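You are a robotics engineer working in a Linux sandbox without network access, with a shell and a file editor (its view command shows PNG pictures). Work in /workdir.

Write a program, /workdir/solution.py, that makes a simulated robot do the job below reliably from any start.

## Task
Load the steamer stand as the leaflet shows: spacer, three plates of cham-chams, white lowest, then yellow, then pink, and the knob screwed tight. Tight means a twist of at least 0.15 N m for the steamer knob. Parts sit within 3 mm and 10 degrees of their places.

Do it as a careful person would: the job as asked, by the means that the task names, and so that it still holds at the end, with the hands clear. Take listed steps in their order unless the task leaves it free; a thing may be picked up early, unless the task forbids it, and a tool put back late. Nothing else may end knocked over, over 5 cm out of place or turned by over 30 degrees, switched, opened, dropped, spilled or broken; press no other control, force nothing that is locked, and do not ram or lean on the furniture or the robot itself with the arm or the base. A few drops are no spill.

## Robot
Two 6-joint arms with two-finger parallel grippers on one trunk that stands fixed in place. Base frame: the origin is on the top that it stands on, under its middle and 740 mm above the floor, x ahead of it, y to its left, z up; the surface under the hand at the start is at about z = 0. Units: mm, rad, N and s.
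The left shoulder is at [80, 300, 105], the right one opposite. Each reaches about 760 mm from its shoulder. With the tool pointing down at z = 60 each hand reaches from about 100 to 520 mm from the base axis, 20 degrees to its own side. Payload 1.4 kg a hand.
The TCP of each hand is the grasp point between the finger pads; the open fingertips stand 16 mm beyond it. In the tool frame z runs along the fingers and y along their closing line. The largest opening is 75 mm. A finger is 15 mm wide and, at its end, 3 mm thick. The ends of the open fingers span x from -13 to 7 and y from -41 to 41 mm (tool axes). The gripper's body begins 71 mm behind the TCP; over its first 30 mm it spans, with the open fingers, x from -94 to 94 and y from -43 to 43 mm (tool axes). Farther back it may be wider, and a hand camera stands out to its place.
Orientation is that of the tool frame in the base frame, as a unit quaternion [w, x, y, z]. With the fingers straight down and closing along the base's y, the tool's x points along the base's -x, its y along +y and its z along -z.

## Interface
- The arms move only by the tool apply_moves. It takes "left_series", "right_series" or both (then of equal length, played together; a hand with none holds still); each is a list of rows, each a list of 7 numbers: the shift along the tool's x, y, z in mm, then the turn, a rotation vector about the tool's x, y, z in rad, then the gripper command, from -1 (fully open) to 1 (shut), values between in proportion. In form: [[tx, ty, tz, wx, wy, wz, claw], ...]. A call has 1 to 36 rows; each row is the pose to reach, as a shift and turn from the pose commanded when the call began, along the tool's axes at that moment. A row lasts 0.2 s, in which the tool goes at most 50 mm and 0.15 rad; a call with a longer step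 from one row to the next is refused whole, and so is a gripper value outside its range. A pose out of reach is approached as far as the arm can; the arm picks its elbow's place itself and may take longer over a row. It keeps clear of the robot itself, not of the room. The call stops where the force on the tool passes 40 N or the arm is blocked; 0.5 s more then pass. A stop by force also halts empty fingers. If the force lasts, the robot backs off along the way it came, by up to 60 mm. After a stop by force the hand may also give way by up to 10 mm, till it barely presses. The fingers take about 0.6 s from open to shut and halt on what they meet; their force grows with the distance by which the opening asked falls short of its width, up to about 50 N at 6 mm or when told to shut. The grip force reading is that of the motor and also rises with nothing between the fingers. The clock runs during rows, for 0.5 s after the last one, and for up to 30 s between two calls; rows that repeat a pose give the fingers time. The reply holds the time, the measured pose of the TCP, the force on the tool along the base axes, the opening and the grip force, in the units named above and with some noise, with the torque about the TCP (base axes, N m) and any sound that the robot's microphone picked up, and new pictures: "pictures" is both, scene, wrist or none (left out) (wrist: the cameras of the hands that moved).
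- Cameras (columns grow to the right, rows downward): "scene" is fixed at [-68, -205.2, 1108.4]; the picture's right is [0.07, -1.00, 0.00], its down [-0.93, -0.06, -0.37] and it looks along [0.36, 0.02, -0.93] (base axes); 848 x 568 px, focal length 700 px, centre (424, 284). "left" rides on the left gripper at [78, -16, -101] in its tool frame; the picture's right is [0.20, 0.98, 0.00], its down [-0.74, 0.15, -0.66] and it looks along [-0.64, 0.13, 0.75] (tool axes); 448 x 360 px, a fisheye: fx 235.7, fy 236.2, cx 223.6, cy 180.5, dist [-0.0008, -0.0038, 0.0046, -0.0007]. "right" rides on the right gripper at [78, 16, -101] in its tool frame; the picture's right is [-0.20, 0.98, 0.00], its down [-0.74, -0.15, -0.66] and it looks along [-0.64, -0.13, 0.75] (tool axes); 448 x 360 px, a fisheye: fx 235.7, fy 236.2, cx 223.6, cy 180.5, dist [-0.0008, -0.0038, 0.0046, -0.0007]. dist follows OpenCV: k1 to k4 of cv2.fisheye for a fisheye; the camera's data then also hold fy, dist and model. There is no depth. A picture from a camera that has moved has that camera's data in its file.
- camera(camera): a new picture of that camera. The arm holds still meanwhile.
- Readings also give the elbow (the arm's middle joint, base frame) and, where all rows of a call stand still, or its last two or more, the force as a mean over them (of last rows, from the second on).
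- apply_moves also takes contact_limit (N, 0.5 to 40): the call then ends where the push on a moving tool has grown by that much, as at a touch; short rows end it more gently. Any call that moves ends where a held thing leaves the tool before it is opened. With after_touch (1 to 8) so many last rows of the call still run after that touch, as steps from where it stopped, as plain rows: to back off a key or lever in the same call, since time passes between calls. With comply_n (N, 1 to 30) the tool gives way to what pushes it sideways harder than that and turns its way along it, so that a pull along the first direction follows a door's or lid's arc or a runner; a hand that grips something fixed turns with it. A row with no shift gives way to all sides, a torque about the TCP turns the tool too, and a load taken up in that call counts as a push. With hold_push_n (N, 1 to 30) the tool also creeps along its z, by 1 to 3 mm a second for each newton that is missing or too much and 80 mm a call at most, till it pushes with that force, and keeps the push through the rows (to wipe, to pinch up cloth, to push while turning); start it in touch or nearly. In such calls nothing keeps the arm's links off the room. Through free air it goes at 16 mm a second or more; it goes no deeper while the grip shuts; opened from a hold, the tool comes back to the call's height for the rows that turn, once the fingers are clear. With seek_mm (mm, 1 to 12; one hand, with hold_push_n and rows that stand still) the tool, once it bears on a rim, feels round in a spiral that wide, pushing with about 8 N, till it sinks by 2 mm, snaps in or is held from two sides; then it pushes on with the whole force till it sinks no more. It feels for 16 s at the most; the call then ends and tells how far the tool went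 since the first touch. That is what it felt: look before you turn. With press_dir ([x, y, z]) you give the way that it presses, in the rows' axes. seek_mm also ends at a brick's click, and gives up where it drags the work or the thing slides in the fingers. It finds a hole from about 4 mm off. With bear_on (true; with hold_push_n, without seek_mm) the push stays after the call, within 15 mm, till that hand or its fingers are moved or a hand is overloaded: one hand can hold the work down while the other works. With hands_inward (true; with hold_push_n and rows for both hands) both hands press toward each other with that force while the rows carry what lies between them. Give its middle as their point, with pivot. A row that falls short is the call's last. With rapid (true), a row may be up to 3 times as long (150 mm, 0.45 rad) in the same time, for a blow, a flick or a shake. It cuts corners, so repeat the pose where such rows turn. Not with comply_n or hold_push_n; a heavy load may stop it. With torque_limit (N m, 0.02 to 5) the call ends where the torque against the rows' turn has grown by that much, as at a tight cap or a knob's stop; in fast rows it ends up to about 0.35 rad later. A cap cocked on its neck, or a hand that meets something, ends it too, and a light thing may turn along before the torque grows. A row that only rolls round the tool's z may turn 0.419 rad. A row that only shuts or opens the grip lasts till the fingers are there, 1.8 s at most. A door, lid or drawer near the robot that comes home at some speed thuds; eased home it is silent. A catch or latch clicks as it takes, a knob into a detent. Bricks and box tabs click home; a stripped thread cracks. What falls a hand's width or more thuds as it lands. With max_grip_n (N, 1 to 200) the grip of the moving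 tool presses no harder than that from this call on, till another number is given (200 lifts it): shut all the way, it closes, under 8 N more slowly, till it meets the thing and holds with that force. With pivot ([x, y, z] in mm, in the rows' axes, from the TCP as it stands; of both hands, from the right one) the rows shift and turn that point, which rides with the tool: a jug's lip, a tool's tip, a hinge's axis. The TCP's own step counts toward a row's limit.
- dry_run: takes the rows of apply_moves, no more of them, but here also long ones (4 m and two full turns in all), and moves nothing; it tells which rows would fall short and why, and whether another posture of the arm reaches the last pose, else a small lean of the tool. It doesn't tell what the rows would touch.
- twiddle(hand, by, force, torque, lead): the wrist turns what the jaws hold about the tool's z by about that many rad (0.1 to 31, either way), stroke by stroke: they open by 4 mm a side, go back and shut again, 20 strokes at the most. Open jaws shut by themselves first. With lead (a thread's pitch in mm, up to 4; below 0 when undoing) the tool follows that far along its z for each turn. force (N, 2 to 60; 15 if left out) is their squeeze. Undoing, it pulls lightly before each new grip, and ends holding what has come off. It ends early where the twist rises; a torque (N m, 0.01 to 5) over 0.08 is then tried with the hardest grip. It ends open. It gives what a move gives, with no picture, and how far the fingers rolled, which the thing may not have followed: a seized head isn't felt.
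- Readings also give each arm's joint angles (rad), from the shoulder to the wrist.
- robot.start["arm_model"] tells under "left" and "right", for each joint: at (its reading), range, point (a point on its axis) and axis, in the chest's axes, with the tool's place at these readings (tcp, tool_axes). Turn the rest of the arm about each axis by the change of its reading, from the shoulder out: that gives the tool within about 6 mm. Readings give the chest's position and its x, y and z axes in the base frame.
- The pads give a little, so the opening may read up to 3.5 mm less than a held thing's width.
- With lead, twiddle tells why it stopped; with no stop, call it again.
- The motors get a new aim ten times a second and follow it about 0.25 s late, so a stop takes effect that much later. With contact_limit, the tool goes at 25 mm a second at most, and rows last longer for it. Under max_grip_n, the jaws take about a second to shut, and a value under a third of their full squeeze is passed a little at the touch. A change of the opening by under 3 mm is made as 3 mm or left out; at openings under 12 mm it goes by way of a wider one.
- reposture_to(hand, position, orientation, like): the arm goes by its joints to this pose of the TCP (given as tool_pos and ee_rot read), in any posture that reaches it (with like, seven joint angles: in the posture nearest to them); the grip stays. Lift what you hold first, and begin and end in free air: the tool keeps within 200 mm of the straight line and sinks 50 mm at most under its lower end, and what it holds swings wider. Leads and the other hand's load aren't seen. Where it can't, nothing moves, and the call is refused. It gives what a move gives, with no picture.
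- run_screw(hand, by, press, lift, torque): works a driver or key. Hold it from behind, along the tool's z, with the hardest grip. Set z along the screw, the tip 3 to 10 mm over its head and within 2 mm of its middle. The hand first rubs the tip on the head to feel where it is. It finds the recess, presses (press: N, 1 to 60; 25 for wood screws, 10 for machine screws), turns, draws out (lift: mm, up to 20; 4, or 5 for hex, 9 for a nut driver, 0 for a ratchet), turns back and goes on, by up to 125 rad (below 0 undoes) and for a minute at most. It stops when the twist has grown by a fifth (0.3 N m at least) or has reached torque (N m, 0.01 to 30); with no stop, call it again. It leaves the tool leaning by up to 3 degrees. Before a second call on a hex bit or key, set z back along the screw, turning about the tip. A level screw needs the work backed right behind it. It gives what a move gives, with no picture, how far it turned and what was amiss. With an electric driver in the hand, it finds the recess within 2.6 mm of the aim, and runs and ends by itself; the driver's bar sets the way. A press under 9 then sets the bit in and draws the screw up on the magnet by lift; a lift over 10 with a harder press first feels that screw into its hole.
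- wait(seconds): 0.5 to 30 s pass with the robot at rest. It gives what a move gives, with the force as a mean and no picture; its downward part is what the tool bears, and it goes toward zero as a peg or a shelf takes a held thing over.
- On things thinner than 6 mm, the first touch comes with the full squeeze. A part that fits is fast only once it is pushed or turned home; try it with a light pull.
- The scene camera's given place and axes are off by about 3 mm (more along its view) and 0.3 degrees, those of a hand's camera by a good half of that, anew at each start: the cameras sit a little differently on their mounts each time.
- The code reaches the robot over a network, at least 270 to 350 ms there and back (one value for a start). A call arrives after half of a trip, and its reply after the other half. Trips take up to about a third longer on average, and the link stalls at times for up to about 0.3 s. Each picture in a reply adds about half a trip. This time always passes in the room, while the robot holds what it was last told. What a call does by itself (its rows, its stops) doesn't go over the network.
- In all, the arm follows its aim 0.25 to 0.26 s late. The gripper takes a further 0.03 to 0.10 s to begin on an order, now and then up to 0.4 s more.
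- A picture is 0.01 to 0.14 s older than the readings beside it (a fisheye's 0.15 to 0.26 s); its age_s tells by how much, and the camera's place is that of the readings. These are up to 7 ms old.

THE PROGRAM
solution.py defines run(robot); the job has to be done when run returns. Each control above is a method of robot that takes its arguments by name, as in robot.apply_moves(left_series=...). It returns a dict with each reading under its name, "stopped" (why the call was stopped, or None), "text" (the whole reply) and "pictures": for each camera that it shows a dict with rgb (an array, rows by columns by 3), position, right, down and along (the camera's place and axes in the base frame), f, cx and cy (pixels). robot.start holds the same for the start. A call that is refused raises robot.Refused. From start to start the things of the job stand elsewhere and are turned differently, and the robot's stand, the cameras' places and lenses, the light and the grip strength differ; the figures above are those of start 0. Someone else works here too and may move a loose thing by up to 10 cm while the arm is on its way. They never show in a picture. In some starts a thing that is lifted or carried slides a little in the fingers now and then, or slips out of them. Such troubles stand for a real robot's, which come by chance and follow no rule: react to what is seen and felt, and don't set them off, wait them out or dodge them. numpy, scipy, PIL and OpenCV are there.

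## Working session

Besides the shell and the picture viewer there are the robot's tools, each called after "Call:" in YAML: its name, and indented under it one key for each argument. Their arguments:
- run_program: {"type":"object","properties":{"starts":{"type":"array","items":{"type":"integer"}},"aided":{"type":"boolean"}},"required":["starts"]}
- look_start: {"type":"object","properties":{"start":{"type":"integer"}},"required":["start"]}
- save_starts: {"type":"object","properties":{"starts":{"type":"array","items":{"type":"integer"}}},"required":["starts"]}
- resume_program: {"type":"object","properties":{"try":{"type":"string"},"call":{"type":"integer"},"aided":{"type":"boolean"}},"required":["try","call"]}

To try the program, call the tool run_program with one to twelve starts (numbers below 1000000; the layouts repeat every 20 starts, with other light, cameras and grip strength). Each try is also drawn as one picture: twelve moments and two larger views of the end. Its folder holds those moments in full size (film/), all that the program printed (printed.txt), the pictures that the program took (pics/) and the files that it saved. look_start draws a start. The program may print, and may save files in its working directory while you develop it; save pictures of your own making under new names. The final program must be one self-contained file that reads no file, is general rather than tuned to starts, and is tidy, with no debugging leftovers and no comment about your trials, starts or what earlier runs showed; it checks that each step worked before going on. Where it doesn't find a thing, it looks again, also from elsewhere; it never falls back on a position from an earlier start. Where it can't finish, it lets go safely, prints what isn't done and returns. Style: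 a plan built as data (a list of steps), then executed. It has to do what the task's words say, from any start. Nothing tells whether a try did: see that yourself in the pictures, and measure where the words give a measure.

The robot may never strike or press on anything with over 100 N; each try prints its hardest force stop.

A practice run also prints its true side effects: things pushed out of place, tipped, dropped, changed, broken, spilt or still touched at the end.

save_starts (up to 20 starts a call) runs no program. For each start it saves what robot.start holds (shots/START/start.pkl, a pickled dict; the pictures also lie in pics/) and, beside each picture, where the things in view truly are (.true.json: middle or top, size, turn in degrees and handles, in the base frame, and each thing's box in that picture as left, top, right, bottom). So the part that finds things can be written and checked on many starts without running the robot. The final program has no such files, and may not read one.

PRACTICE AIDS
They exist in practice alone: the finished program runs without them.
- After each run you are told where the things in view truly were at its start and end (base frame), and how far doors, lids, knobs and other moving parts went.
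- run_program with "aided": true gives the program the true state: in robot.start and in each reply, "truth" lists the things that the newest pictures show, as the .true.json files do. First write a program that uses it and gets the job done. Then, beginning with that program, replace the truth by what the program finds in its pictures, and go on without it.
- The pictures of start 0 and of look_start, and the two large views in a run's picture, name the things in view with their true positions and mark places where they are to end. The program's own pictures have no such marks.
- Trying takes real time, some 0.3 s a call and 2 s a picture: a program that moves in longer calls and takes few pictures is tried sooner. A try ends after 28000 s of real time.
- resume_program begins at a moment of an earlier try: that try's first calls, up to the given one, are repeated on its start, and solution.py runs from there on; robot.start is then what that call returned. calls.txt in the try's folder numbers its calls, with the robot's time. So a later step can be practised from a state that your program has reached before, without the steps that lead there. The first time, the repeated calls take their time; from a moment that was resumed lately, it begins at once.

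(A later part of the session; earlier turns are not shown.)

Call:
run_program:
  starts: [5]
  aided: true

```text
start 5: the program crashed; ended at 46 s after 14 calls; force stops 0; side effects: none; picture: runs/008_start5/film.png
truly, at the start (base frame, mm): steamer stand middle [359.0, 69.0, 84.0], turned -86.0 degrees; spacer sleeve middle [338.0, 192.0, 12.0], turned -127.0 degrees; steamer plate middle [229.0, 271.0, 20.0], turned -91.0 degrees; white cham-cham middle [406.0, -46.0, 10.0], turned 8.0 degrees; white cham-cham middle [171.0, 13.0, 10.0], turned 32.0 degrees; white cham-cham middle [300.0, -134.0, 22.0], turned -139.0 degrees; white cham-cham middle [510.0, -155.0, 10.0], turned 104.0 degrees; steamer plate middle [471.0, 510.0, 20.0], turned 52.0 degrees; yellow cham-cham middle [406.0, -145.0, 22.0], turned -19.0 degrees; yellow cham-cham middle [495.0, -241.0, 10.0], turned 93.0 degrees; yellow cham-cham middle [496.0, 38.0, 10.0], turned -105.0 degrees; yellow cham-cham middle [502.0, -89.0, 12.0], turned -12.0 degrees; steamer plate middle [453.0, 276.0, 20.0], turned -89.0 degrees; pink cham-cham middle [310.0, -44.0, 10.0], turned 39.0 degrees; pink cham-cham middle [220.0, -236.0, 10.0], turned 62.0 degrees; pink cham-cham middle [195.0, -105.0, 10.0], turned -90.0 degrees
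truly, at the end (base frame, mm): steamer stand middle [359.0, 69.0, 84.0], turned -86.0 degrees; spacer sleeve middle [338.0, 192.0, 12.0], turned -127.0 degrees; steamer plate middle [229.0, 271.0, 20.0], turned -91.0 degrees; white cham-cham middle [406.0, -46.0, 10.0], turned 8.0 degrees; white cham-cham middle [171.0, 13.0, 10.0], turned 32.0 degrees; white cham-cham middle [300.0, -134.0, 22.0], turned -139.0 degrees; white cham-cham middle [510.0, -155.0, 10.0], turned 104.0 degrees; steamer plate middle [471.0, 510.0, 20.0], turned 52.0 degrees; yellow cham-cham middle [406.0, -145.0, 22.0], turned -19.0 degrees; yellow cham-cham middle [495.0, -241.0, 10.0], turned 93.0 degrees; yellow cham-cham middle [496.0, 38.0, 10.0], turned -105.0 degrees; yellow cham-cham middle [502.0, -89.0, 12.0], turned -12.0 degrees; steamer plate middle [453.0, 276.0, 20.0], turned -89.0 degrees; pink cham-cham middle [310.0, -44.0, 10.0], turned 39.0 degrees; pink cham-cham middle [220.0, -236.0, 10.0], turned 62.0 degrees; pink cham-cham middle [195.0, -105.0, 10.0], turned -90.0 degrees
Traceback (most recent call last):
  File "solution.py", line 1008, in run
    P=s.begin()
  File "solution.py", line 1000, in begin
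    s.tour(L,s.stand.at+100*UP,[130,160],0,3,'rod',skip=[s.stand],ok=lambda d:d[:,2]<-.5)
    ~~~~~~^^^^^^^^^^^^^^^^^^^^^^^^^^^^^^^^^^^^^^^^^^^^^^^^^^^^^^^^^^^^^^^^^^^^^^^^^^^^^^^
  File "solution.py", line 962, in tour
    j=(norm((q-a.q)*JOINT_REACH,axis=1).argmin() if not seen else np.min([norm(d-d[j],axis=1)+.1*norm(q-q[j],axis=1) for j in seen],0).argmax()); seen.append(j)
       ~~~~~~~~~~~~~~~~~~~~~~~~~~~~~~~~~~~~~~~^^
ValueError: attempt to get argmin of an empty sequence
```

```bash
cd /workdir/dev; wc -l src/*.py *.py; cat src/a_kin.py src/b_room.py
```

```text
   183 src/a_kin.py
   103 src/b_room.py
   313 src/c_arm.py
   152 src/d_view.py
   115 src/e_parts.py
    53 src/g_choose.py
   131 a_kin_old.py
    39 base0.py
    36 base1.py
    42 base2.py
     5 build.py
   919 core.py
    15 dbg.py
    31 e1.py
    18 e2.py
    29 e3.py
    32 e4.py
    22 e5.py
    19 geo.py
    37 kin.py
    21 mont.py
    28 t1.py
    33 t10.py
     9 t11.py
    20 t12.py
    38 t13.py
    35 t14.py
    23 t15.py
    24 t16.py
    12 t17.py
    12 t18.py
    11 t19.py
    29 t2.py
    27 t20.py
    14 t3.py
     7 t4.py
    32 t5.py
    25 t6.py
    22 t7.py
    18 t8.py
    17 t9.py
    72 vis0.py
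    81 x1.py
  2904 total
import itertools
import math

import cv2
import numpy as np
from scipy import ndimage
from scipy.optimize import least_squares
from scipy.sparse.csgraph import dijkstra
from scipy.spatial.transform import Rotation

rad = np.radians
norm = np.linalg.norm
UP = np.array([0.0, 0.0, 1.0])
QUARTER = math.pi / 2


class Setback(Exception):
    """A step did not work, but may at another attempt."""


class Stuck(Exception):
    """The job cannot be carried on."""


# ---------------------------------------------------------------- poses (most take arrays of them)

def rot(vector):
    return cv2.Rodrigues(np.asarray(vector, float))[0]


def rotvec(matrix):
    return Rotation.from_matrix(matrix).as_rotvec()


def spin(axis, angle):
    R = np.zeros(np.shape(angle) + (3, 3))
    i, j = (axis + 1) % 3, (axis + 2) % 3
    R[..., axis, axis] = 1
    R[..., i, i] = R[..., j, j] = np.cos(angle)
    R[..., j, i] = np.sin(angle)
    R[..., i, j] = -R[..., j, i]
    return R


def pose(position=(0, 0, 0), axes=np.eye(3)):
    T = np.zeros(np.broadcast_shapes(np.shape(position)[:-1], axes.shape[:-2]) + (4, 4))
    T[..., :3, :3], T[..., :3, 3], T[..., 3, 3] = axes, position, 1
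    return T


def inverse(T):
    back = np.swapaxes(T[..., :3, :3], -1, -2)
    return pose(-(back @ T[..., :3, 3:])[..., 0], back)


def carry(T, points):
    return np.asarray(points, float) @ np.swapaxes(T[..., :3, :3], -1, -2) + (
        T[:3, 3] if T.ndim == 2 else T[..., None, :3, 3])


def shifted(T, by):
    return pose(T[..., :3, 3] + by, T[..., :3, :3])


def upright(position, yaw=0.0):
    return pose(position, spin(2, yaw))


def nudged(T, by):
    """T shifted by by[:3] and turned about its own origin by the rotation vector by[3:]."""
    return pose(T[:3, 3] + by[:3], rot(by[3:]) @ T[:3, :3])


def difference(A, B):
    """The nudge that takes B to A."""
    return np.r_[A[:3, 3] - B[:3, 3], rotvec(A[:3, :3] @ B[:3, :3].T)]


def yaw_of(T):
    return math.atan2(T[1, 0], T[0, 0])


def lean_of(T):
    return math.acos(np.clip(T[2, 2], -1, 1))


def wrap(angle, period=2 * math.pi):
    return (angle + period / 2) % period - period / 2


def flat(angle):
    return np.stack([np.cos(angle), np.sin(angle), 0.0 * angle], -1)


def unit(vectors):
    return vectors / (norm(vectors, axis=-1, keepdims=True) + 1e-12)


def gap(a, b):
    return norm(np.asarray(a)[..., :2] - np.asarray(b)[..., :2], axis=-1)


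def grid(*values):
    return np.array(list(itertools.product(*values)), float)


def hand_axes(heading, tilt, bank=0.0):
    """Fingers down, tipped toward `heading` by `tilt`; the closing line dips by `bank`."""
    return spin(2, heading) @ spin(0, bank) @ spin(1, -tilt) @ np.diag([-1.0, 1.0, -1.0])


# ---------------------------------------------------------------- the arm's geometry

FOOT = {"left": np.array([60.0, 300.0, 105.0]), "right": np.array([60.0, -300.0, 105.0])}
LINKS = np.array([[20, 0, 0], [0, 0, 264], [245, 0, 60], [73.9, 0, 0], [0, 0, 0], [166.4, 0, -44]])
AXES = (2, 1, 1, 1, 2, 0)
FLANGE = np.array([[0, 0, 1], [0, 1, 0], [-1, 0, 0]], float)
LOWEST = np.array([-2.5, -1.45, -1.02, -1.5, -1.5, -2.03])
HIGHEST = np.array([2.5, 2.0, 1.40, 1.52, 1.5, 2.03])


def chain(foot, q):
    """The tool's pose, and each joint's place and axis."""
    p, R = np.broadcast_to(foot[:3, 3], q.shape[:-1] + (3,)), foot[:3, :3]
    places, axes = [], []
    for k, (axis, link) in enumerate(zip(AXES, LINKS)):
        R = R @ spin(axis, q[..., k])
        places.append(p)
        axes.append(R[..., axis])
        p = p + R @ link
    return pose(p, R @ FLANGE), np.stack(places, -2), np.stack(axes, -2)


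def joints_for(foot, T):
    """Joint angles with the elbow up; NaN where the arm is too short."""
    T = inverse(foot) @ T
    wrist = T[..., :3, 3] - LINKS[5, 0] * T[..., :3, 2] + LINKS[5, 2] * T[..., :3, 0]
    swing = np.arctan2(wrist[..., 1], wrist[..., 0])
    M = spin(2, -swing) @ T[..., :3, :3] @ FLANGE.T
    pitch = wrap(np.arctan2(-M[..., 2, 0], M[..., 0, 0]) - QUARTER) + QUARTER
    out = np.hypot(wrist[..., 0], wrist[..., 1]) - LINKS[0, 0] - LINKS[3, 0] * np.cos(pitch)
    high = wrist[..., 2] + LINKS[3, 0] * np.sin(pitch)
    upper, fore, span = LINKS[1, 2], norm(LINKS[2]), np.hypot(out, high)
    span = np.where((span > 30) & (span < upper + fore), span, np.nan)
    shoulder = np.arctan2(out, high) - np.arccos((upper**2 + span**2 - fore**2) / (2 * upper * span))
    elbow = (math.pi - np.arccos((upper**2 + fore**2 - span**2) / (2 * upper * fore))
             - math.atan2(LINKS[2, 0], LINKS[2, 2]))
    return np.stack([swing, shoulder, elbow, pitch - shoulder - elbow,
                     np.arcsin(np.clip(M[..., 1, 0], -1, 1)), np.arctan2(-M[..., 1, 2], M[..., 1, 1])], -1)


def gravity_torques(q, load):
    """What each joint bears (N m), with `load` kg at the tool."""
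    T, places, axes = chain(np.eye(4), q)
    masses = np.array([0, 1.47, 0.98, 0.47, 0.40, 0.55, load])
    centres = np.array([places[0], (places[1] + places[2]) / 2, (places[2] + places[3]) / 2,
                        0.3 * places[3] + 0.7 * places[4], places[4] + 15 * T[:3, 2],
                        places[4] + 85 * T[:3, 2] + 4 * T[:3, 0], T[:3, 3]])
    beyond = np.cumsum(masses[::-1])[::-1][:6, None]
    moment = np.cumsum((masses[:, None] * centres)[::-1], axis=0)[::-1][:6] - beyond * places
    return 9.81e-3 * (axes[:, 1] * moment[:, 0] - axes[:, 0] * moment[:, 1])


def hand_spheres(side, opening):
    """The gripper and its camera as spheres (x, y, z, radius) in the tool frame."""
    spheres, outward = [], -1 if side == "left" else 1
    for z in (14.5, 10.5, 5.5, 0, -8, -18, -30, -42):
        r = np.interp(z, (-50, -5, 16), (15, 3.5, 1.4))
        back, front = -6 - 1.27 * (16 - z) + 1.3 * r, 7.5 - r
        spare = np.interp(z, (-40, 5), (4, 0))
        for x in np.linspace(back, front, 2 + int((front - back) / max(1.8 * r, 5))):
            spheres += [(x, sign * (opening / 2 + r), z, r + spare) for sign in (1, -1)]
    spheres += [(x, y, -72, 21) for x in (-78, -55, -31, -8) for y in (-28, 0, 28)]
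    spheres += [(-44, 0, z, 37) for z in (-105, -135, -166)]
    spheres += [(x, outward * 0.13 * (x + 44), -113, 13) for x in (0, 15, 30, 45, 60)]
    return np.array(spheres + [(85, outward * 17, -109, 23)])


def link_spheres(places):
    """The upper arm, forearm and wrist as spheres: their centres and radii."""
    along = np.array([[1, 0.5], [1, 0.75], [1, 1], [2, 0.25], [2, 0.5], [2, 0.75], [2, 1], [3, 0.5]])
    k, share = along[:, 0].astype(int), along[:, 1:]
    return places[..., k, :] * (1 - share) + places[..., k + 1, :] * share, np.full(len(k), 45.0)


# ---------------------------------------------------------------- the things and the room

PLATE_RIM, PLATE_TOP, POCKET_FLOOR, POCKET_OUT, HUB_HEIGHT = 80.0, 10.2, 3.2, 46.0, 40.0
BASE_RIM, BASE_TOP, ROD_HALF, ROD_TOP, STUD_TOP = 60.0, 12.0, 4.0, 152.0, 168.0
SLEEVE_RADIUS, SPACER_HEIGHT, BORE_HALF = 9.0, 24.0, 4.2
KNOB_RADIUS, KNOB_HEIGHT = 16.0, 32.0
SWEET_HALVES = np.array([23.0, 12.0, 10.0])
BOARD_HALF, BOARD_TOP = 118.0, 12.0

# Each kind as cylinders (radius, bottom, top) about its own z; a cham-cham is a capsule about its x.
CYLINDERS = {
    "stand": [(BASE_RIM, 0, 9), (5.7, 0, STUD_TOP)],
    "plate": [(PLATE_RIM, 0, PLATE_TOP), (SLEEVE_RADIUS, 0, HUB_HEIGHT)],
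    "tray": [(PLATE_RIM, 0, POCKET_FLOOR - 2), (SLEEVE_RADIUS, 0, HUB_HEIGHT)],
    "spacer": [(SLEEVE_RADIUS, 0, SPACER_HEIGHT)],
    "knob": [(KNOB_RADIUS, 0, KNOB_HEIGHT)],
}


def outside(across, along):
    """Signed distance from a corner, given the distances from its two sides."""
    return np.hypot(np.maximum(across, 0), np.maximum(along, 0)) + np.minimum(np.maximum(across, along), 0)


class Landmark:
    """A place where a plate or the stand rests for a while; sightings of it calibrate the arms."""

    def __init__(self, T, height):
        self.place, self.height = np.array([T[0, 3], T[1, 3], yaw_of(T)]), height

    @property
    def T(self):
        return upright([*self.place[:2], self.height], self.place[2])


class Thing:
    def __init__(self, kind, T, colour=None):
        self.kind, self.colour, self.T = kind, colour, T
        self.mark = None
        self.fitted = False

    def __str__(self):
        return f"{self.colour} cham-cham" if self.colour else self.kind

    @property
    def at(self):
        return self.T[:3, 3]

    def distance(self, points):
        x, y, z = np.moveaxis(carry(inverse(self.T), points), -1, 0)
        if self.kind == "sweet":
            return np.sqrt(np.maximum(np.abs(x) - 11, 0)**2 + y**2 + (1.15 * z)**2) - 12
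        if self.kind == "board":
            return outside(outside(np.abs(x) - BOARD_HALF, np.abs(y) - BOARD_HALF), z - BOARD_TOP)
        out, shape = np.hypot(x, y), CYLINDERS["tray" if self.kind == "plate" and self.fitted else self.kind]
        return np.min([outside(out - r, np.maximum(low - z, z - high)) for r, low, high in shape], 0)

    def spheres(self):
        if self.kind == "sweet":
            return np.array([(x, 0, 0, 11) for x in (-12, 0, 12)], float)
        r, low, high = CYLINDERS[self.kind][-1]
        core = [(0, 0, z, r + 1) for z in np.arange(low + r, high, r)]
        r, low, high = CYLINDERS[self.kind][0]
        disc = [(*(out * flat(a))[:2], high / 2, 7) for out in np.arange(r - 6, 20, -18)
                for a in np.linspace(0, 2 * math.pi, int(out / 2.5), endpoint=False)]
        return np.array(core + disc, float)


class Room:
    """What the arms must keep clear of: the things, the walls, and whatever else is on the table."""

    CELL, CORNER, SHAPE = 5.0, np.array([-150.0, -1000.0]), (200, 420)

    def __init__(self):
        self.things, self.arms = [], []
        self.left_wall, self.back_wall = 420.0, 740.0
        self.heights = np.zeros(self.SHAPE)

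    def all(self, kind, colour=None):
        return [t for t in self.things if t.kind == kind and colour in (None, t.colour)]

    def one(self, kind):
        return next(iter(self.all(kind)), None)

    def cells(self, points):
        index = np.round((points[..., :2] - self.CORNER) / self.CELL).astype(int)
        return tuple(np.clip(index[..., k], 0, self.SHAPE[k] - 1) for k in (0, 1))

    def clearance(self, points, radii, skip=(), floor=0.0):
        """The least gap between each set of spheres and the room."""
        x, y, z = np.moveaxis(points, -1, 0)
        free = np.minimum(z - floor, np.minimum(self.left_wall - y, self.back_wall - x))
        free = np.minimum(free, np.hypot(x, y) - 55)
        ground = self.heights[self.cells(points)]
        free = np.minimum(free, np.where(ground > 0, (z - ground) * np.where(ground > 50, 0.5, 1), 99))
        low, high = points.reshape(-1, 3).min(0), points.reshape(-1, 3).max(0)
        for thing in self.things:
            reach = 80 + {"board": 170, "stand": 170, "plate": 80}.get(thing.kind, 32)
            if thing not in skip and (thing.at > low - reach).all() and (thing.at < high + reach).all():
                free = np.minimum(free, thing.distance(points))
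        return (free - radii).min(-1)
```

```bash
cd /workdir/dev; cat src/c_arm.py
```

```text
# ---------------------------------------------------------------- an arm

# How an arm differs from its readings: joint zeros, shift and tilt of its foot, shift and turn of its
# camera, and the flex per N m of the four joints that bear weight. What is usual, and how far it strays.
ZERO, FOOT_SHIFT, FOOT_TILT, EYE_SHIFT, EYE_TURN, FLEX = (
    slice(a, b) for a, b in ((0, 6), (6, 9), (9, 11), (11, 14), (14, 17), (17, 21)))
USUAL = np.r_[np.zeros(6), 0, 0, -2, rad([0, -0.9]), np.zeros(6), rad([0.065, 0.1, 0.3, 0.5])]
STRAY = np.r_[rad([0.7, 0.7, 0.9, 3, 2, 4]), 15, 10, 6, rad([0.3, 0.4]), 1.5, 1.5, 1.5, rad([0.15] * 3),
              rad([0.02, 0.06, 0.12, 0.2])]
SWING_PLAY, WRIST_PLAY, DEAD_BAND = rad(0.125), rad(0.07), rad(0.45)
MASS = {"plate": 0.1, "stand": 0.3}
WIDEST, TRAVEL_FLOOR, TRAVEL_GAP = 75.0, 36.0, 10.0
JOINT_REACH = np.array([400, 350, 300, 200, 170, 110.0])


def camera_of(picture):
    u, _, vt = np.linalg.svd(np.array([picture["right"], picture["down"], picture["along"]], float).T)
    return pose(picture["position"], u @ vt)


def eased(count):
    """Shares of a way that start and end gently."""
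    t = np.arange(1, count + 1) / count
    return t - 0.12 * np.sin(2 * math.pi * t)


class Arm:
    """Moves one arm. Poses and joint angles are the true ones, as far as the calibration knows them."""

    def __init__(self, robot, side, room):
        self.robot, self.side, self.room = robot, side, room
        self.errors, self.trim = USUAL.copy(), np.zeros(6)
        self.held, self.hold = None, None
        self.width, self.squeeze = WIDEST, 200
        self.rng = np.random.default_rng(0)
        self.note(robot.start)
        self.aim, self.swing = self.read, self.motors[0]
        self.first_motors = self.motors
        self.told_eye = inverse(self.read) @ camera_of(robot.start["pictures"][side])

    # -- from readings to the truth and back

    def note(self, reply):
        w, x, y, z = reply[f"{self.side}_ee_rot"]
        self.reply, self.opening = reply, reply[f"{self.side}_opening"]
        self.read = pose(reply[f"{self.side}_tool_pos"], Rotation.from_quat([x, y, z, w]).as_matrix())
        self.motors = joints_for(pose(FOOT[self.side]), self.read)

    @property
    def foot(self):
        return pose(FOOT[self.side] + self.errors[FOOT_SHIFT], rot([*self.errors[FOOT_TILT], 0]))

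    @property
    def eye(self):
        return nudged(self.told_eye, np.r_[self.errors[EYE_SHIFT], self.errors[EYE_TURN]])

    @property
    def load(self):
        return MASS.get(self.held.kind, 0.02) if self.held else 0.0

    @property
    def state(self):
        return self.motors, np.clip(self.swing - self.motors[0], -SWING_PLAY, SWING_PLAY), self.load

    def give(self, q, load):
        """By how much the links lie beyond the motors' readings, and the torques that cause it."""
        torques = gravity_torques(q, load)
        give = self.errors[ZERO].copy()
        give[1:5] += self.errors[FLEX] * torques[1:5]
        give[3:5] += WRIST_PLAY * np.tanh(torques[3:5] / 0.05)
        return give, torques

    def joints(self, motors, slack, load):
        give, torques = self.give(motors + self.errors[ZERO], load)
        return motors + give + np.eye(6)[0] * slack, torques

    @property
    def q(self):
        return self.joints(*self.state)[0]

    @property
    def T(self):
        return chain(self.foot, self.q)[0]

    def reach(self, T):
        return joints_for(self.foot, T)

    def leeway(self, q):
        """How far the joints are from their limits; negative where they can't get there."""
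        zero = self.errors[ZERO]
        least = np.minimum(q - LOWEST - np.maximum(zero, 0), HIGHEST + np.minimum(zero + 0.02, zero) - q)
        return np.nan_to_num(np.minimum(least, HIGHEST + 0.03 - q).min(-1), nan=-1.0)

    # -- keeping clear

    def spheres(self, q, opening, cargo=None):
        T, places, _ = chain(self.foot, q)
        hand = hand_spheres(self.side, opening)
        if cargo:
            shape = cargo[0].spheres()
            hand = np.vstack([hand, np.c_[carry(cargo[1], shape[:, :3]), shape[:, 3]]])
        links, radii = link_spheres(places)
        return np.concatenate([carry(T, hand[:, :3]), links], -2), np.r_[hand[:, 3], radii]

    def clearance(self, q, opening=None, skip=(), floor=0.0, cargo=None):
        """The least gap to the room, the other arm and the arm's own foot; -99 where out of reach."""
        q = np.atleast_2d(q)
        free, valid = np.full(len(q), -99.0), self.leeway(q) > 0
        if not valid.any():
            return free
        points, radii = self.spheres(q[valid], self.opening if opening is None else opening, cargo)
        least = self.room.clearance(points, radii, (*skip, self.held), floor)
        for arm in self.room.arms:
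            count = len(radii) - 8 * (arm is self)
            post = outside(gap(points[:, :count], FOOT[arm.side]) - 45, points[:, :count, 2] - 150)
            least = np.minimum(least, (post - radii[:count]).min(-1))
            if arm is not self:
                theirs, sizes = arm.spheres(arm.q, arm.opening)
                mine, theirs, sizes = radii > 6, theirs[sizes > 12], sizes[sizes > 12] + 15
                apart = norm(points[:, mine, None] - theirs, axis=-1) - radii[mine, None] - sizes
                least = np.minimum(least, apart.min((1, 2)))
        free[valid] = least
        return free

    def travel_clearance(self, q):
        return self.clearance(q, floor=TRAVEL_FLOOR, cargo=self.held and (self.held, self.hold))

    def route(self, goal):
        """Joint angles to pass through on a clear way to the goal (a lazy road map)."""
        start = self.q
        start = np.where(self.leeway(start) > 0, start, self.inside(start))
        ends = self.travel_clearance(np.array([start, goal]))
        for count in (0, 120, 400):
            share = np.clip(self.rng.uniform(-0.8, 1.8, (count, 1)) + self.rng.normal(0, 0.25, (count, 6)), 0, 1)
            lift = self.rng.random((count, 1)) * (self.rng.random((count, 6)) * [1, -0.9, -0.9, 1, 0, 0]
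                                                  - [0.5, 0, -0.2, 0.5, 0, 0])
            nodes = self.inside(start + share * (goal - start) + lift * (1 + count / 400))
            nodes = np.vstack([start, goal, nodes[self.travel_clearance(nodes) > TRAVEL_GAP + 3]])
            lengths = norm((nodes[:, None] - nodes) * JOINT_REACH, axis=-1) + 30
            passed = set()
            for _ in range(300):
                before = dijkstra(lengths, indices=1, return_predecessors=True)[1]
                if before[0] < 0:
                    break
                way = [0]
                while way[-1] != 1:
                    way.append(before[way[-1]])
                for a, b in zip(way, way[1:]):
                    if (a, b) not in passed:
                        t = np.linspace(0, 1, 2 + int(lengths[a, b] / 12))
                        q = nodes[a] + t[:, None] * (nodes[b] - nodes[a])
                        from_ends = norm((q[:, None] - nodes[:2]) * JOINT_REACH, axis=-1)
                        needed = np.minimum((ends - 1.5 + 0.1 * from_ends).min(1), TRAVEL_GAP)
                        if (self.travel_clearance(q) < needed).any():
                            lengths[a, b] = lengths[b, a] = 0
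                            break
                        passed.add((a, b))
                else:
                    return nodes[way]
        raise Setback(f"no clear way for the {self.side} arm")

    def inside(self, q):
        zero = self.errors[ZERO]
        return np.clip(q, LOWEST + np.maximum(zero, 0) + 0.005, HIGHEST + np.minimum(zero, 0.03) - 0.005)

    # -- moving

    def send(self, path, widths=None, **options):
        """Play true joint angles, a row each. Tells whether all of them were reached."""
        motors = np.array([q - self.give(q, self.load)[0] + self.trim for q in path])
        return self.send_aims(list(chain(pose(FOOT[self.side]), motors)[0]), widths, **options)

    def send_aims(self, aims, widths=None, **options):
        widths = np.full(len(aims), self.width) if widths is None else widths
        steps, last = [], self.aim
        for aim, width in zip(aims, widths):
            step = difference(aim, last)
            count = 1 + int(max(norm(step[:3]) / 48, norm(step[3:]) / 0.145))
            steps += [(nudged(last, step * (k + 1) / count), width) for k in range(count)]
            last = aim
        for first in range(0, len(steps), 36):
            part, back = steps[first:first + 36], inverse(self.aim)
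            rows = [[*difference(back @ aim, np.eye(4)).tolist(), float(1 - 2 * width / WIDEST)] for aim, width in part]
            reply = self.robot.apply_moves(**{f"{self.side}_series": rows}, max_grip_n=self.squeeze, **options)
            self.note(reply)
            self.aim, self.width = part[-1]
            cut_short = reply["stopped"] or "out of reach" in reply["text"]
            if cut_short:
                self.aim, self.trim = self.read, np.zeros(6)
            else:
                for swing in joints_for(pose(FOOT[self.side]), np.array([aim for aim, _ in part]))[:, 0]:
                    self.swing = np.clip(self.swing, swing - SWING_PLAY - DEAD_BAND, swing + SWING_PLAY + DEAD_BAND)
            self.swing = self.motors[0] + self.state[1]
            if cut_short:
                return False
        return True

    def travel(self, T, pace=1.0):
        goal = self.reach(T)
        if self.leeway(goal) < 0:
            raise Setback(f"a pose is out of the {self.side} arm's reach")
        way, path = self.route(goal), []
        for a, b in zip(way, way[1:]):
            tools = chain(self.foot, a + np.linspace(0, 1, 9)[:, None] * (b - a))[0]
            steps = np.abs([[norm(d[:3]) / 27, norm(d[3:]) / 0.082] for d in map(difference, tools[1:], tools)])
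            path += list(a + eased(2 + int(8 * steps.max() / pace))[:, None] * (b - a))
        self.trim = np.zeros(6)
        if not self.send(path):
            raise Setback(f"the {self.side} arm was held up on its way")

    def line(self, start, end, step):
        change = difference(end, start)
        count = 1 + int(max(norm(change[:3]), norm(change[3:]) * 150) / step)
        return self.reach(np.array([nudged(start, change * share) for share in eased(count)]))

    def slide(self, T, step=8.0, start=None, **options):
        """Go straight to T, by about `step` mm a row."""
        path = self.line(self.T if start is None else start, T, step)
        if np.isnan(path).any():
            raise Setback(f"a straight move is out of the {self.side} arm's reach")
        return self.send(path, **options)

    def settle(self, T, within=0.5, tries=6):
        """Trim the command until the hand is truly at T. Returns the shift that is left."""
        goal = self.reach(T)
        for attempt in range(tries + 1):
            miss = difference(T, self.T)
            if attempt == tries or np.isnan(goal).any() or norm(miss * [1, 1, 0.5, 40, 40, 25]) < within * 1.15:
                break
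            self.trim = np.clip(self.trim + 0.9 * (goal - self.q), -0.03, 0.03)
            self.send([goal])
        return miss[:3]

    def grip(self, width, squeeze=None, rows=2):
        """Set the opening (mm); with 0 the fingers shut on what is there with `squeeze` N."""
        self.squeeze = squeeze or self.squeeze
        self.send_aims([self.aim] * rows, [width] * rows)
        return self.opening

    def look(self):
        self.send_aims([self.aim], pictures="wrist")
        picture = self.reply["pictures"][self.side]
        axes = camera_of(picture)[:3, :3] @ self.told_eye[:3, :3].T
        self.motors = joints_for(pose(FOOT[self.side]), pose(self.read[:3, 3], axes))
        return View(picture, self)


# ---------------------------------------------------------------- calibration

class Calibration:
    """Fits both arms' errors and the landmarks' places to all sightings so far."""

    def __init__(self, arms):
        self.arms, self.sightings = arms, []

    def add(self, view, mark, T, spread):
        """`view` showed the landmark at T, with that covariance."""
        spread = spread + np.diag(np.r_[0.3, 0.3, 0.3, rad([0.15, 0.15, 0.15])]**2)
        self.sightings.append((view.arm, view.state, mark, inverse(view.T) @ T,
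                               np.linalg.cholesky(np.linalg.inv(spread)).T))

    @staticmethod
    def slopes(arm, state, seen=None):
        """Where a pose in the arm's camera (else its tool) lies, and how that changes with each error."""
        q, torques = arm.joints(*state)
        tool, places, axes = chain(arm.foot, q)
        T = tool if seen is None else tool @ arm.eye @ seen

        def turning(about, point):
            return np.c_[np.cross(about, T[:3, 3] - point), about].T

        J = np.zeros((6, len(USUAL)))
        J[:, ZERO] = turning(axes, places)
        J[:, FLEX] = J[:, 1:5] * torques[1:5]
        J[:3, FOOT_SHIFT] = np.eye(3)
        J[:, FOOT_TILT] = turning(np.eye(3)[:2], places[0])
        if seen is not None:
            J[:3, EYE_SHIFT] = tool[:3, :3]
            J[:, EYE_TURN] = turning(tool[:3, :3].T, (tool @ arm.eye)[:3, 3])
        return T, J

    def priors(self, arm):
        """Errors are near the usual, and small in the tool's place where the arm began."""
        T, J = self.slopes(arm, (arm.first_motors, 0.0, 0.0))
        off = T[:3, 3] - chain(pose(FOOT[arm.side]), arm.first_motors)[0][:3, 3]
        return np.r_[(arm.errors - USUAL) / STRAY, off / 2.5], np.vstack([np.diag(1 / STRAY), J[:3] / 2.5])

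    def solve(self, rounds=3):
        marks = list(dict.fromkeys(sighting[2] for sighting in self.sightings))
        n = len(USUAL)
        column = {arm: np.arange(n) + n * k for k, arm in enumerate(self.arms)}
        column |= {mark: np.arange(3) + n * len(self.arms) + 3 * k for k, mark in enumerate(marks)}
        size = n * len(self.arms) + 3 * len(marks)
        for done in range(rounds):
            blocks = [(*self.priors(arm), column[arm]) for arm in self.arms]
            for arm, state, mark, seen, weight in self.sightings:
                T, J = self.slopes(arm, state, seen)
                T = T @ upright((0, 0, 0), -QUARTER * round((yaw_of(T) - mark.place[2]) / QUARTER))
                miss = weight @ difference(T, mark.T)
                trust = 1 / math.sqrt(1 + (norm(miss) / (4 if done else 30))**2)
                blocks.append((trust * miss, trust * weight @ np.c_[J, -np.eye(6)[:, [0, 1, 5]]],
                               np.r_[column[arm], column[mark]]))
            normal, pull = 1e-6 * np.eye(size), np.zeros(size)
            for miss, J, columns in blocks:
                normal[np.ix_(columns, columns)] += J.T @ J
                pull[columns] -= J.T @ miss
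            step = np.linalg.solve(normal, pull)
            for arm in self.arms:
                arm.errors += step[column[arm]]
            for mark in marks:
                mark.place += step[column[mark]]
```

```bash
cd /workdir/dev; cat src/d_view.py src/e_parts.py
```

```text
# ---------------------------------------------------------------- pictures

FINGER = np.array([(8, -1, 17), (-8, -1, 17), (8, 4, 17), (9, 7, -5), (9, 30, -50), (9, 0, -55),
                   (-90, 1, -48), (-90, 30, -48)], float)


def blur(image, sigma):
    return cv2.GaussianBlur(image, (0, 0), sigma)


class View:
    """A picture from a hand's camera, and where it was taken from."""

    def __init__(self, picture, arm):
        self.lens, self.arm, self.state = picture, arm, arm.state
        self.rgb = picture["rgb"].astype("float32")
        self.soft = blur(self.rgb, 0.6)
        self.logs = np.log(self.soft + 10)
        smooth = np.log(blur(self.rgb, 1.0) + 6)
        self.green = smooth[..., 1] - (smooth[..., 0] + smooth[..., 2]) / 2
        bright = np.log(self.rgb.mean(2) + 8)
        self.specks = blur(bright, 1.8) - blur(bright, 0.8)
        self.pixels = np.stack(np.meshgrid(*map(np.arange, self.rgb.shape[1::-1])), -1).astype(float)
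        self.update()
        self.free = self.past_the_hand(arm.opening)

    def update(self):
        """Take up the newest calibration."""
        self.tool = chain(self.arm.foot, self.arm.joints(*self.state)[0])[0]
        self.T = self.tool @ self.arm.eye
        self.at = self.T[:3, 3]

    def past_the_hand(self, opening):
        free = (norm(self.pixels - (self.lens["cx"], self.lens["cy"]), axis=-1) < 245).astype("uint8")
        parts = [(FINGER + (0, opening / 2, 0)) * (1, sign, 1) for sign in (1, -1)]
        parts.append(grid((-90, 9), (-opening / 2 - 32, opening / 2 + 32), (-46, -140)))
        for part in parts:
            self.hide(free, carry(self.tool, part))
        return cv2.erode(free, np.ones((7, 7), "uint8"), borderValue=0)

    def hide(self, mask, corners):
        share = np.linspace(0, 1, 8)[:, None, None, None]
        points = (corners[:, None] * share + corners * (1 - share)).reshape(-1, 3)
        cv2.fillConvexPoly(mask, cv2.convexHull(self.project(points).astype("int32")), 0)

    def bend(self, angle):
        k, square = self.lens["dist"], angle**2
        return 1 + square * (k[0] + square * (k[1] + square * (k[2] + square * k[3])))

    def project(self, points):
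        X, lens = (points - self.at) @ self.T[:3, :3], self.lens
        out = np.hypot(X[..., 0], X[..., 1]) + 1e-9
        angle = np.minimum(np.arctan2(out, X[..., 2]), 1.5)
        return (lens["cx"], lens["cy"]) + X[..., :2] * (angle * self.bend(angle) / out)[..., None] * (lens["f"], lens["fy"])

    def rays(self, uv):
        lens = self.lens
        offset = (uv - (lens["cx"], lens["cy"])) / (lens["f"], lens["fy"])
        angle = norm(offset, axis=-1, keepdims=True)
        angle = angle / self.bend(angle)
        return np.concatenate([unit(offset) * np.sin(angle), np.cos(angle)], -1) @ self.T[:3, :3].T

    def on_level(self, uv, height):
        rays = self.rays(uv)
        return self.at + rays * (height - self.at[2]) / np.minimum(rays[..., 2:], -1e-3)

    def pick(self, image, uv, order=1):
        if image.ndim == 3:
            return np.stack([self.pick(image[..., k], uv, order) for k in range(image.shape[2])], -1)
        return ndimage.map_coordinates(image, [uv[..., 1], uv[..., 0]], order=order, mode="nearest")

    def shows(self, uv):
        return self.pick(self.free, uv, 0) > 0

    def across(self, points, along, outward):
        """The pixels of points on a contour, and its normals in the picture."""
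        uv = self.project(points)
        normal = unit((self.project(points + 0.1 * along) - uv)[:, ::-1] * (1, -1))
        return uv, normal * np.sign(((self.project(points + 0.1 * outward) - uv) * normal).sum(1))[:, None]

    def edges(self, image, uv, normal, width, sign):
        """The steepest rise (sign 1), fall (-1) or change (0) within `width` px along each normal."""
        steps = np.arange(-width - 0.5, width + 0.6, 0.5)
        profile = self.pick(image, uv[:, None] + normal[:, None] * steps[:, None])
        slope = profile[:, 2:] - profile[:, :-2]
        slope = sign * slope if sign else norm(np.atleast_3d(slope), axis=2)
        best, row = slope[:, 1:-1].argmax(1) + 1, np.arange(len(uv))
        a, b, c = (slope[row, best + k] for k in (-1, 0, 1))
        found = uv + normal * (steps[best + 1] + 0.25 * np.clip((a - c) / np.minimum(a - 2 * b + c, -1e-9), -2, 2))[:, None]
        return found, b * ((b >= a) & (b >= c) & self.shows(found))

    def spots(self, uv, width):
        """The darkest speck within `width` px of each pixel."""
        steps = np.arange(-width, width + 0.01, 0.125)
        around = grid(steps, steps)
        depth = self.pick(self.specks, uv[:, None] + around, 3)
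        best = around[depth.argmax(1)]
        return uv + best, depth.max(1) * (np.abs(best).max(1) < width - 0.1) * self.shows(uv)


class Fit:
    """A pose fitted to features, each a point of the thing that should lie on a line in a picture."""

    def __init__(self, T, features, views, widths, stray, noise=0.5, swell=0.3):
        """features(view, T, width) gives named groups of (points, normals, pixels, 1 on an outline else 0)."""
        self.T, guess, self.swell = T, T, 0.0
        firmness = np.zeros((7, 7))
        firmness[:6, :6] = np.linalg.inv(stray) if np.ndim(stray) == 2 else np.diag(np.asarray(stray, float)**-2)
        firmness[6, 6] = swell**-2
        for width in widths:
            groups = [(view, name, *group) for view in views for name, group in features(view, self.T, width).items()]
            outline = np.concatenate([np.full(len(group[2]), group[5]) for group in groups])

            def misses(T):
                return np.concatenate([((view.project(carry(T, X)) - uv) * normal).sum(1)
                                       for view, _, X, normal, uv, _ in groups])

            for _ in range(4):
                miss = misses(self.T)
                J = np.column_stack([(misses(nudged(self.T, d)) - miss) * 1e4 for d in np.eye(6) * 1e-4] + [outline])
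                miss = miss + self.swell * outline
                weight = 1 / (1 + (miss / max(0.5, width / 4))**2) / noise**2
                spread = np.linalg.inv(J.T @ (weight[:, None] * J) + firmness)
                step = -spread @ (J.T @ (weight * miss) + firmness @ np.r_[difference(self.T, guess), self.swell])
                self.T, self.swell = nudged(self.T, step[:6]), self.swell + step[6]
        names = np.concatenate([[group[1]] * len(group[2]) for group in groups])
        self.spread, self.at = spread[:6, :6], self.T[:3, 3]
        self.met = {group[1]: int(((names == group[1]) & (np.abs(miss) < 0.8)).sum()) for group in groups}


def circle(radius, height, count):
    outward = flat(np.arange(count) * 2 * math.pi / count)
    return radius * outward + height * UP, outward


def fourfold(points):
    return np.vstack([points @ spin(2, k * QUARTER).T for k in range(4)])


def level_edge(view, T, shape, image, width, sign, least, outline=0):
    """Features on an edge that runs level in the thing's own frame."""
    X, outward = shape
    uv, normal = view.across(carry(T, X), np.cross(UP, outward) @ T[:3, :3].T, outward @ T[:3, :3].T)
    found, strength = view.edges(image, uv, normal, width, sign)
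    keep = strength > least
    return X[keep], normal[keep], found[keep], outline


def loose(shift, height, lean, yaw=10.0):
    return np.array([shift, shift, height, lean, lean, yaw])


# ---------------------------------------------------------------- plates and the stand in a picture

DOTS = fourfold(grid(45.85 + 7.98 * np.arange(-2, 3), (-4.5, 4.5), [POCKET_FLOOR]))
BASE_FACE = (58.1, 8.0)


def bore(height):
    return (fourfold(grid([BORE_HALF], np.linspace(-2.5, 2.5, 5), [height])),
            fourfold(np.tile([1.0, 0, 0], (5, 1))))


def seek_disc(view, T, radius, height, shifts):
    """Of the shifts, the one that best lays a disc on something that stands out from the green table."""
    X, outward = circle(radius, height, 60)
    X, outward = carry(T, X), outward @ T[:3, :3].T
    normal = view.across(X, np.cross(T[:3, 2], outward), outward)[1]
    uv = view.project(X + shifts[:, None])
    seen = view.shows(uv)
    step = np.clip(view.pick(view.green, uv + 2.5 * normal) - view.pick(view.green, uv - 2.5 * normal), -0.15, 0.15)
    return shifted(T, shifts[((step * seen).sum(1) / (seen.sum(1) + 10)).argmax()])


def disc_edge(view, T, radius, height, width):
    image, least = (view.logs[..., 2], 0.03) if width > 3 else (view.soft[..., 2], 2)
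    return level_edge(view, T, circle(radius, height, 120), image, width, -1, least, 1)


def plate_rim(view, T, width):
    return {"rim": disc_edge(view, T, PLATE_RIM, PLATE_TOP, max(width, 2.5))}


def plate_dots(view, T, width):
    found, depth = view.spots(view.project(carry(T, DOTS)), min(width, 2))
    keep = depth > 0.008
    return np.repeat(DOTS[keep], 2, 0), np.tile(np.eye(2), (keep.sum(), 1)), np.repeat(found[keep], 2, 0), 0


def plate_features(view, T, width):
    features = plate_rim(view, T, width) | {"dots": plate_dots(view, T, width)}
    if width < 2:
        features["bore"] = level_edge(view, T, bore(HUB_HEIGHT), view.soft[..., 1], 3, 1, 8)
    return features


def plate_turned(view, T):
    """T turned about its axis so that the rows of steam holes fall on dark specks, and how well they do."""
    turns = rad(np.arange(-45, 45, 0.5))
    uv = view.project(carry(T @ upright((0, 0, 0), turns), DOTS))[:, None] + grid(*[range(-3, 4)] * 2)[:, None]
    score = (np.clip(view.pick(view.specks, uv), -0.05, 0.04) * view.shows(uv)).mean(2).max(1)
    return T @ upright((0, 0, 0), turns[score.argmax()]), score.max()


def fit_plate(view, T, doubt):
    """A plate on the table within about `doubt` mm of T."""
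    steps = np.arange(-doubt, doubt + 1, 3)
    T = seek_disc(view, T, PLATE_RIM, PLATE_TOP, grid(steps, steps, np.arange(-2, 3) * doubt / 5))
    rim = Fit(T, plate_rim, [view], (7, 4, 2.5), loose(20, 20, 0.1, 0.01))
    if rim.met["rim"] < 35:
        return None
    fit = Fit(plate_turned(view, rim.T)[0], plate_features, [view], (2, 1.5, 1.25), loose(20, 20, 0.1))
    return fit if fit.met["rim"] >= 35 and fit.met["dots"] >= 24 else None


def rod_scores(view, T, low, width):
    """How well the rod's edges show, for each turn of it and each sideways shift of its two ends."""
    toward = unit((view.at - T[:3, 3]) * (1, 1, 0))
    side = np.cross(T[:3, 2], toward)
    heights, offsets = np.linspace(low, ROD_TOP - 3, 40), np.arange(-width - 7, width + 7.01, 0.125)
    axis = carry(T, heights[:, None] * UP)
    uv = view.project(axis[:, None] + offsets[:, None] * side)
    strip = ndimage.uniform_filter1d(view.pick(view.logs, uv), 3, axis=0)
    slope = norm(np.gradient(ndimage.gaussian_filter1d(strip, 2, axis=1), axis=1), axis=2) * 8
    slope = np.sqrt(slope + 0.01) * view.shows(uv).all(1)[:, None]
    ends, turns = grid(*[np.arange(-width, width + 0.01, 0.25)] * 2), rad(np.arange(0, 90, 2.0))
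    share = np.linspace(0, 1, len(heights))
    index = np.round((ends[:, :1] * (1 - share) + ends[:, 1:] * share + width) * 8).astype(int)
    profile = slope[np.arange(len(heights))[:, None], index[..., None] + np.arange(113)].mean(1)
    facing = turns + QUARTER / 2 - math.atan2(toward[1], toward[0])
    corners = np.round(56 + 8 * 5.5 * np.sin(wrap(facing, QUARTER)[:, None] + (-QUARTER, 0, QUARTER))).astype(int)
    inner = np.minimum(np.abs(corners[:, 1:2] - corners[:, ::2]).min(1) / 16, 1)
    a, b, c = np.moveaxis(profile[:, corners], -1, 0)
    score = a + c + 0.7 * inner * (b - np.median(profile[:, 32:81], axis=1)[:, None])
    return score, turns, ends, axis[[0, -1]], side, view.shows(uv).all(1).mean()


def rod_line(view, T, low, width):
    """Features for the rod's axis from the height `low` up."""
    score, _, ends, axis, side, seen = rod_scores(view, T, low, width)
    best = ends[score.max(1).argmax()]
    count = 12 if seen > 0.5 and np.abs(best).max() < width else 0
    share = np.linspace(0, 1, count)[:, None]
    X = axis[0] + share * (axis[1] - axis[0])
    uv, normal = view.across(X + (best[0] + share * (best[1] - best[0])) * side, T[:3, 2], side)
    return carry(inverse(T), X), normal, uv, 0


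def fit_stand(view, T, doubt):
    """The bare stand within about `doubt` mm of T."""
    steps = np.arange(-doubt, doubt + 1, 3)
    T = seek_disc(view, T, *BASE_FACE, grid(steps, steps, np.arange(-2, 3) * doubt / 5))

    def base(view, T, width):
        return {"rim": disc_edge(view, T, *BASE_FACE, width)}

    def whole(view, T, width):
        return base(view, T, 2.5) | {"rod": rod_line(view, T, BASE_TOP + SPACER_HEIGHT + 8, width)}

    rim = Fit(T, base, [view], (7, 4, 2.5), loose(20, 20, doubt / 400, 0.01), swell=0.5)
    if rim.met["rim"] < 45:
        return None
    fit = Fit(rim.T, whole, [view], (6, 2), loose(20, 20, 0.1, 0.01), swell=0.5)
    fit.spread[5, 5] = 100
    return fit if fit.met["rim"] >= 45 else None
```

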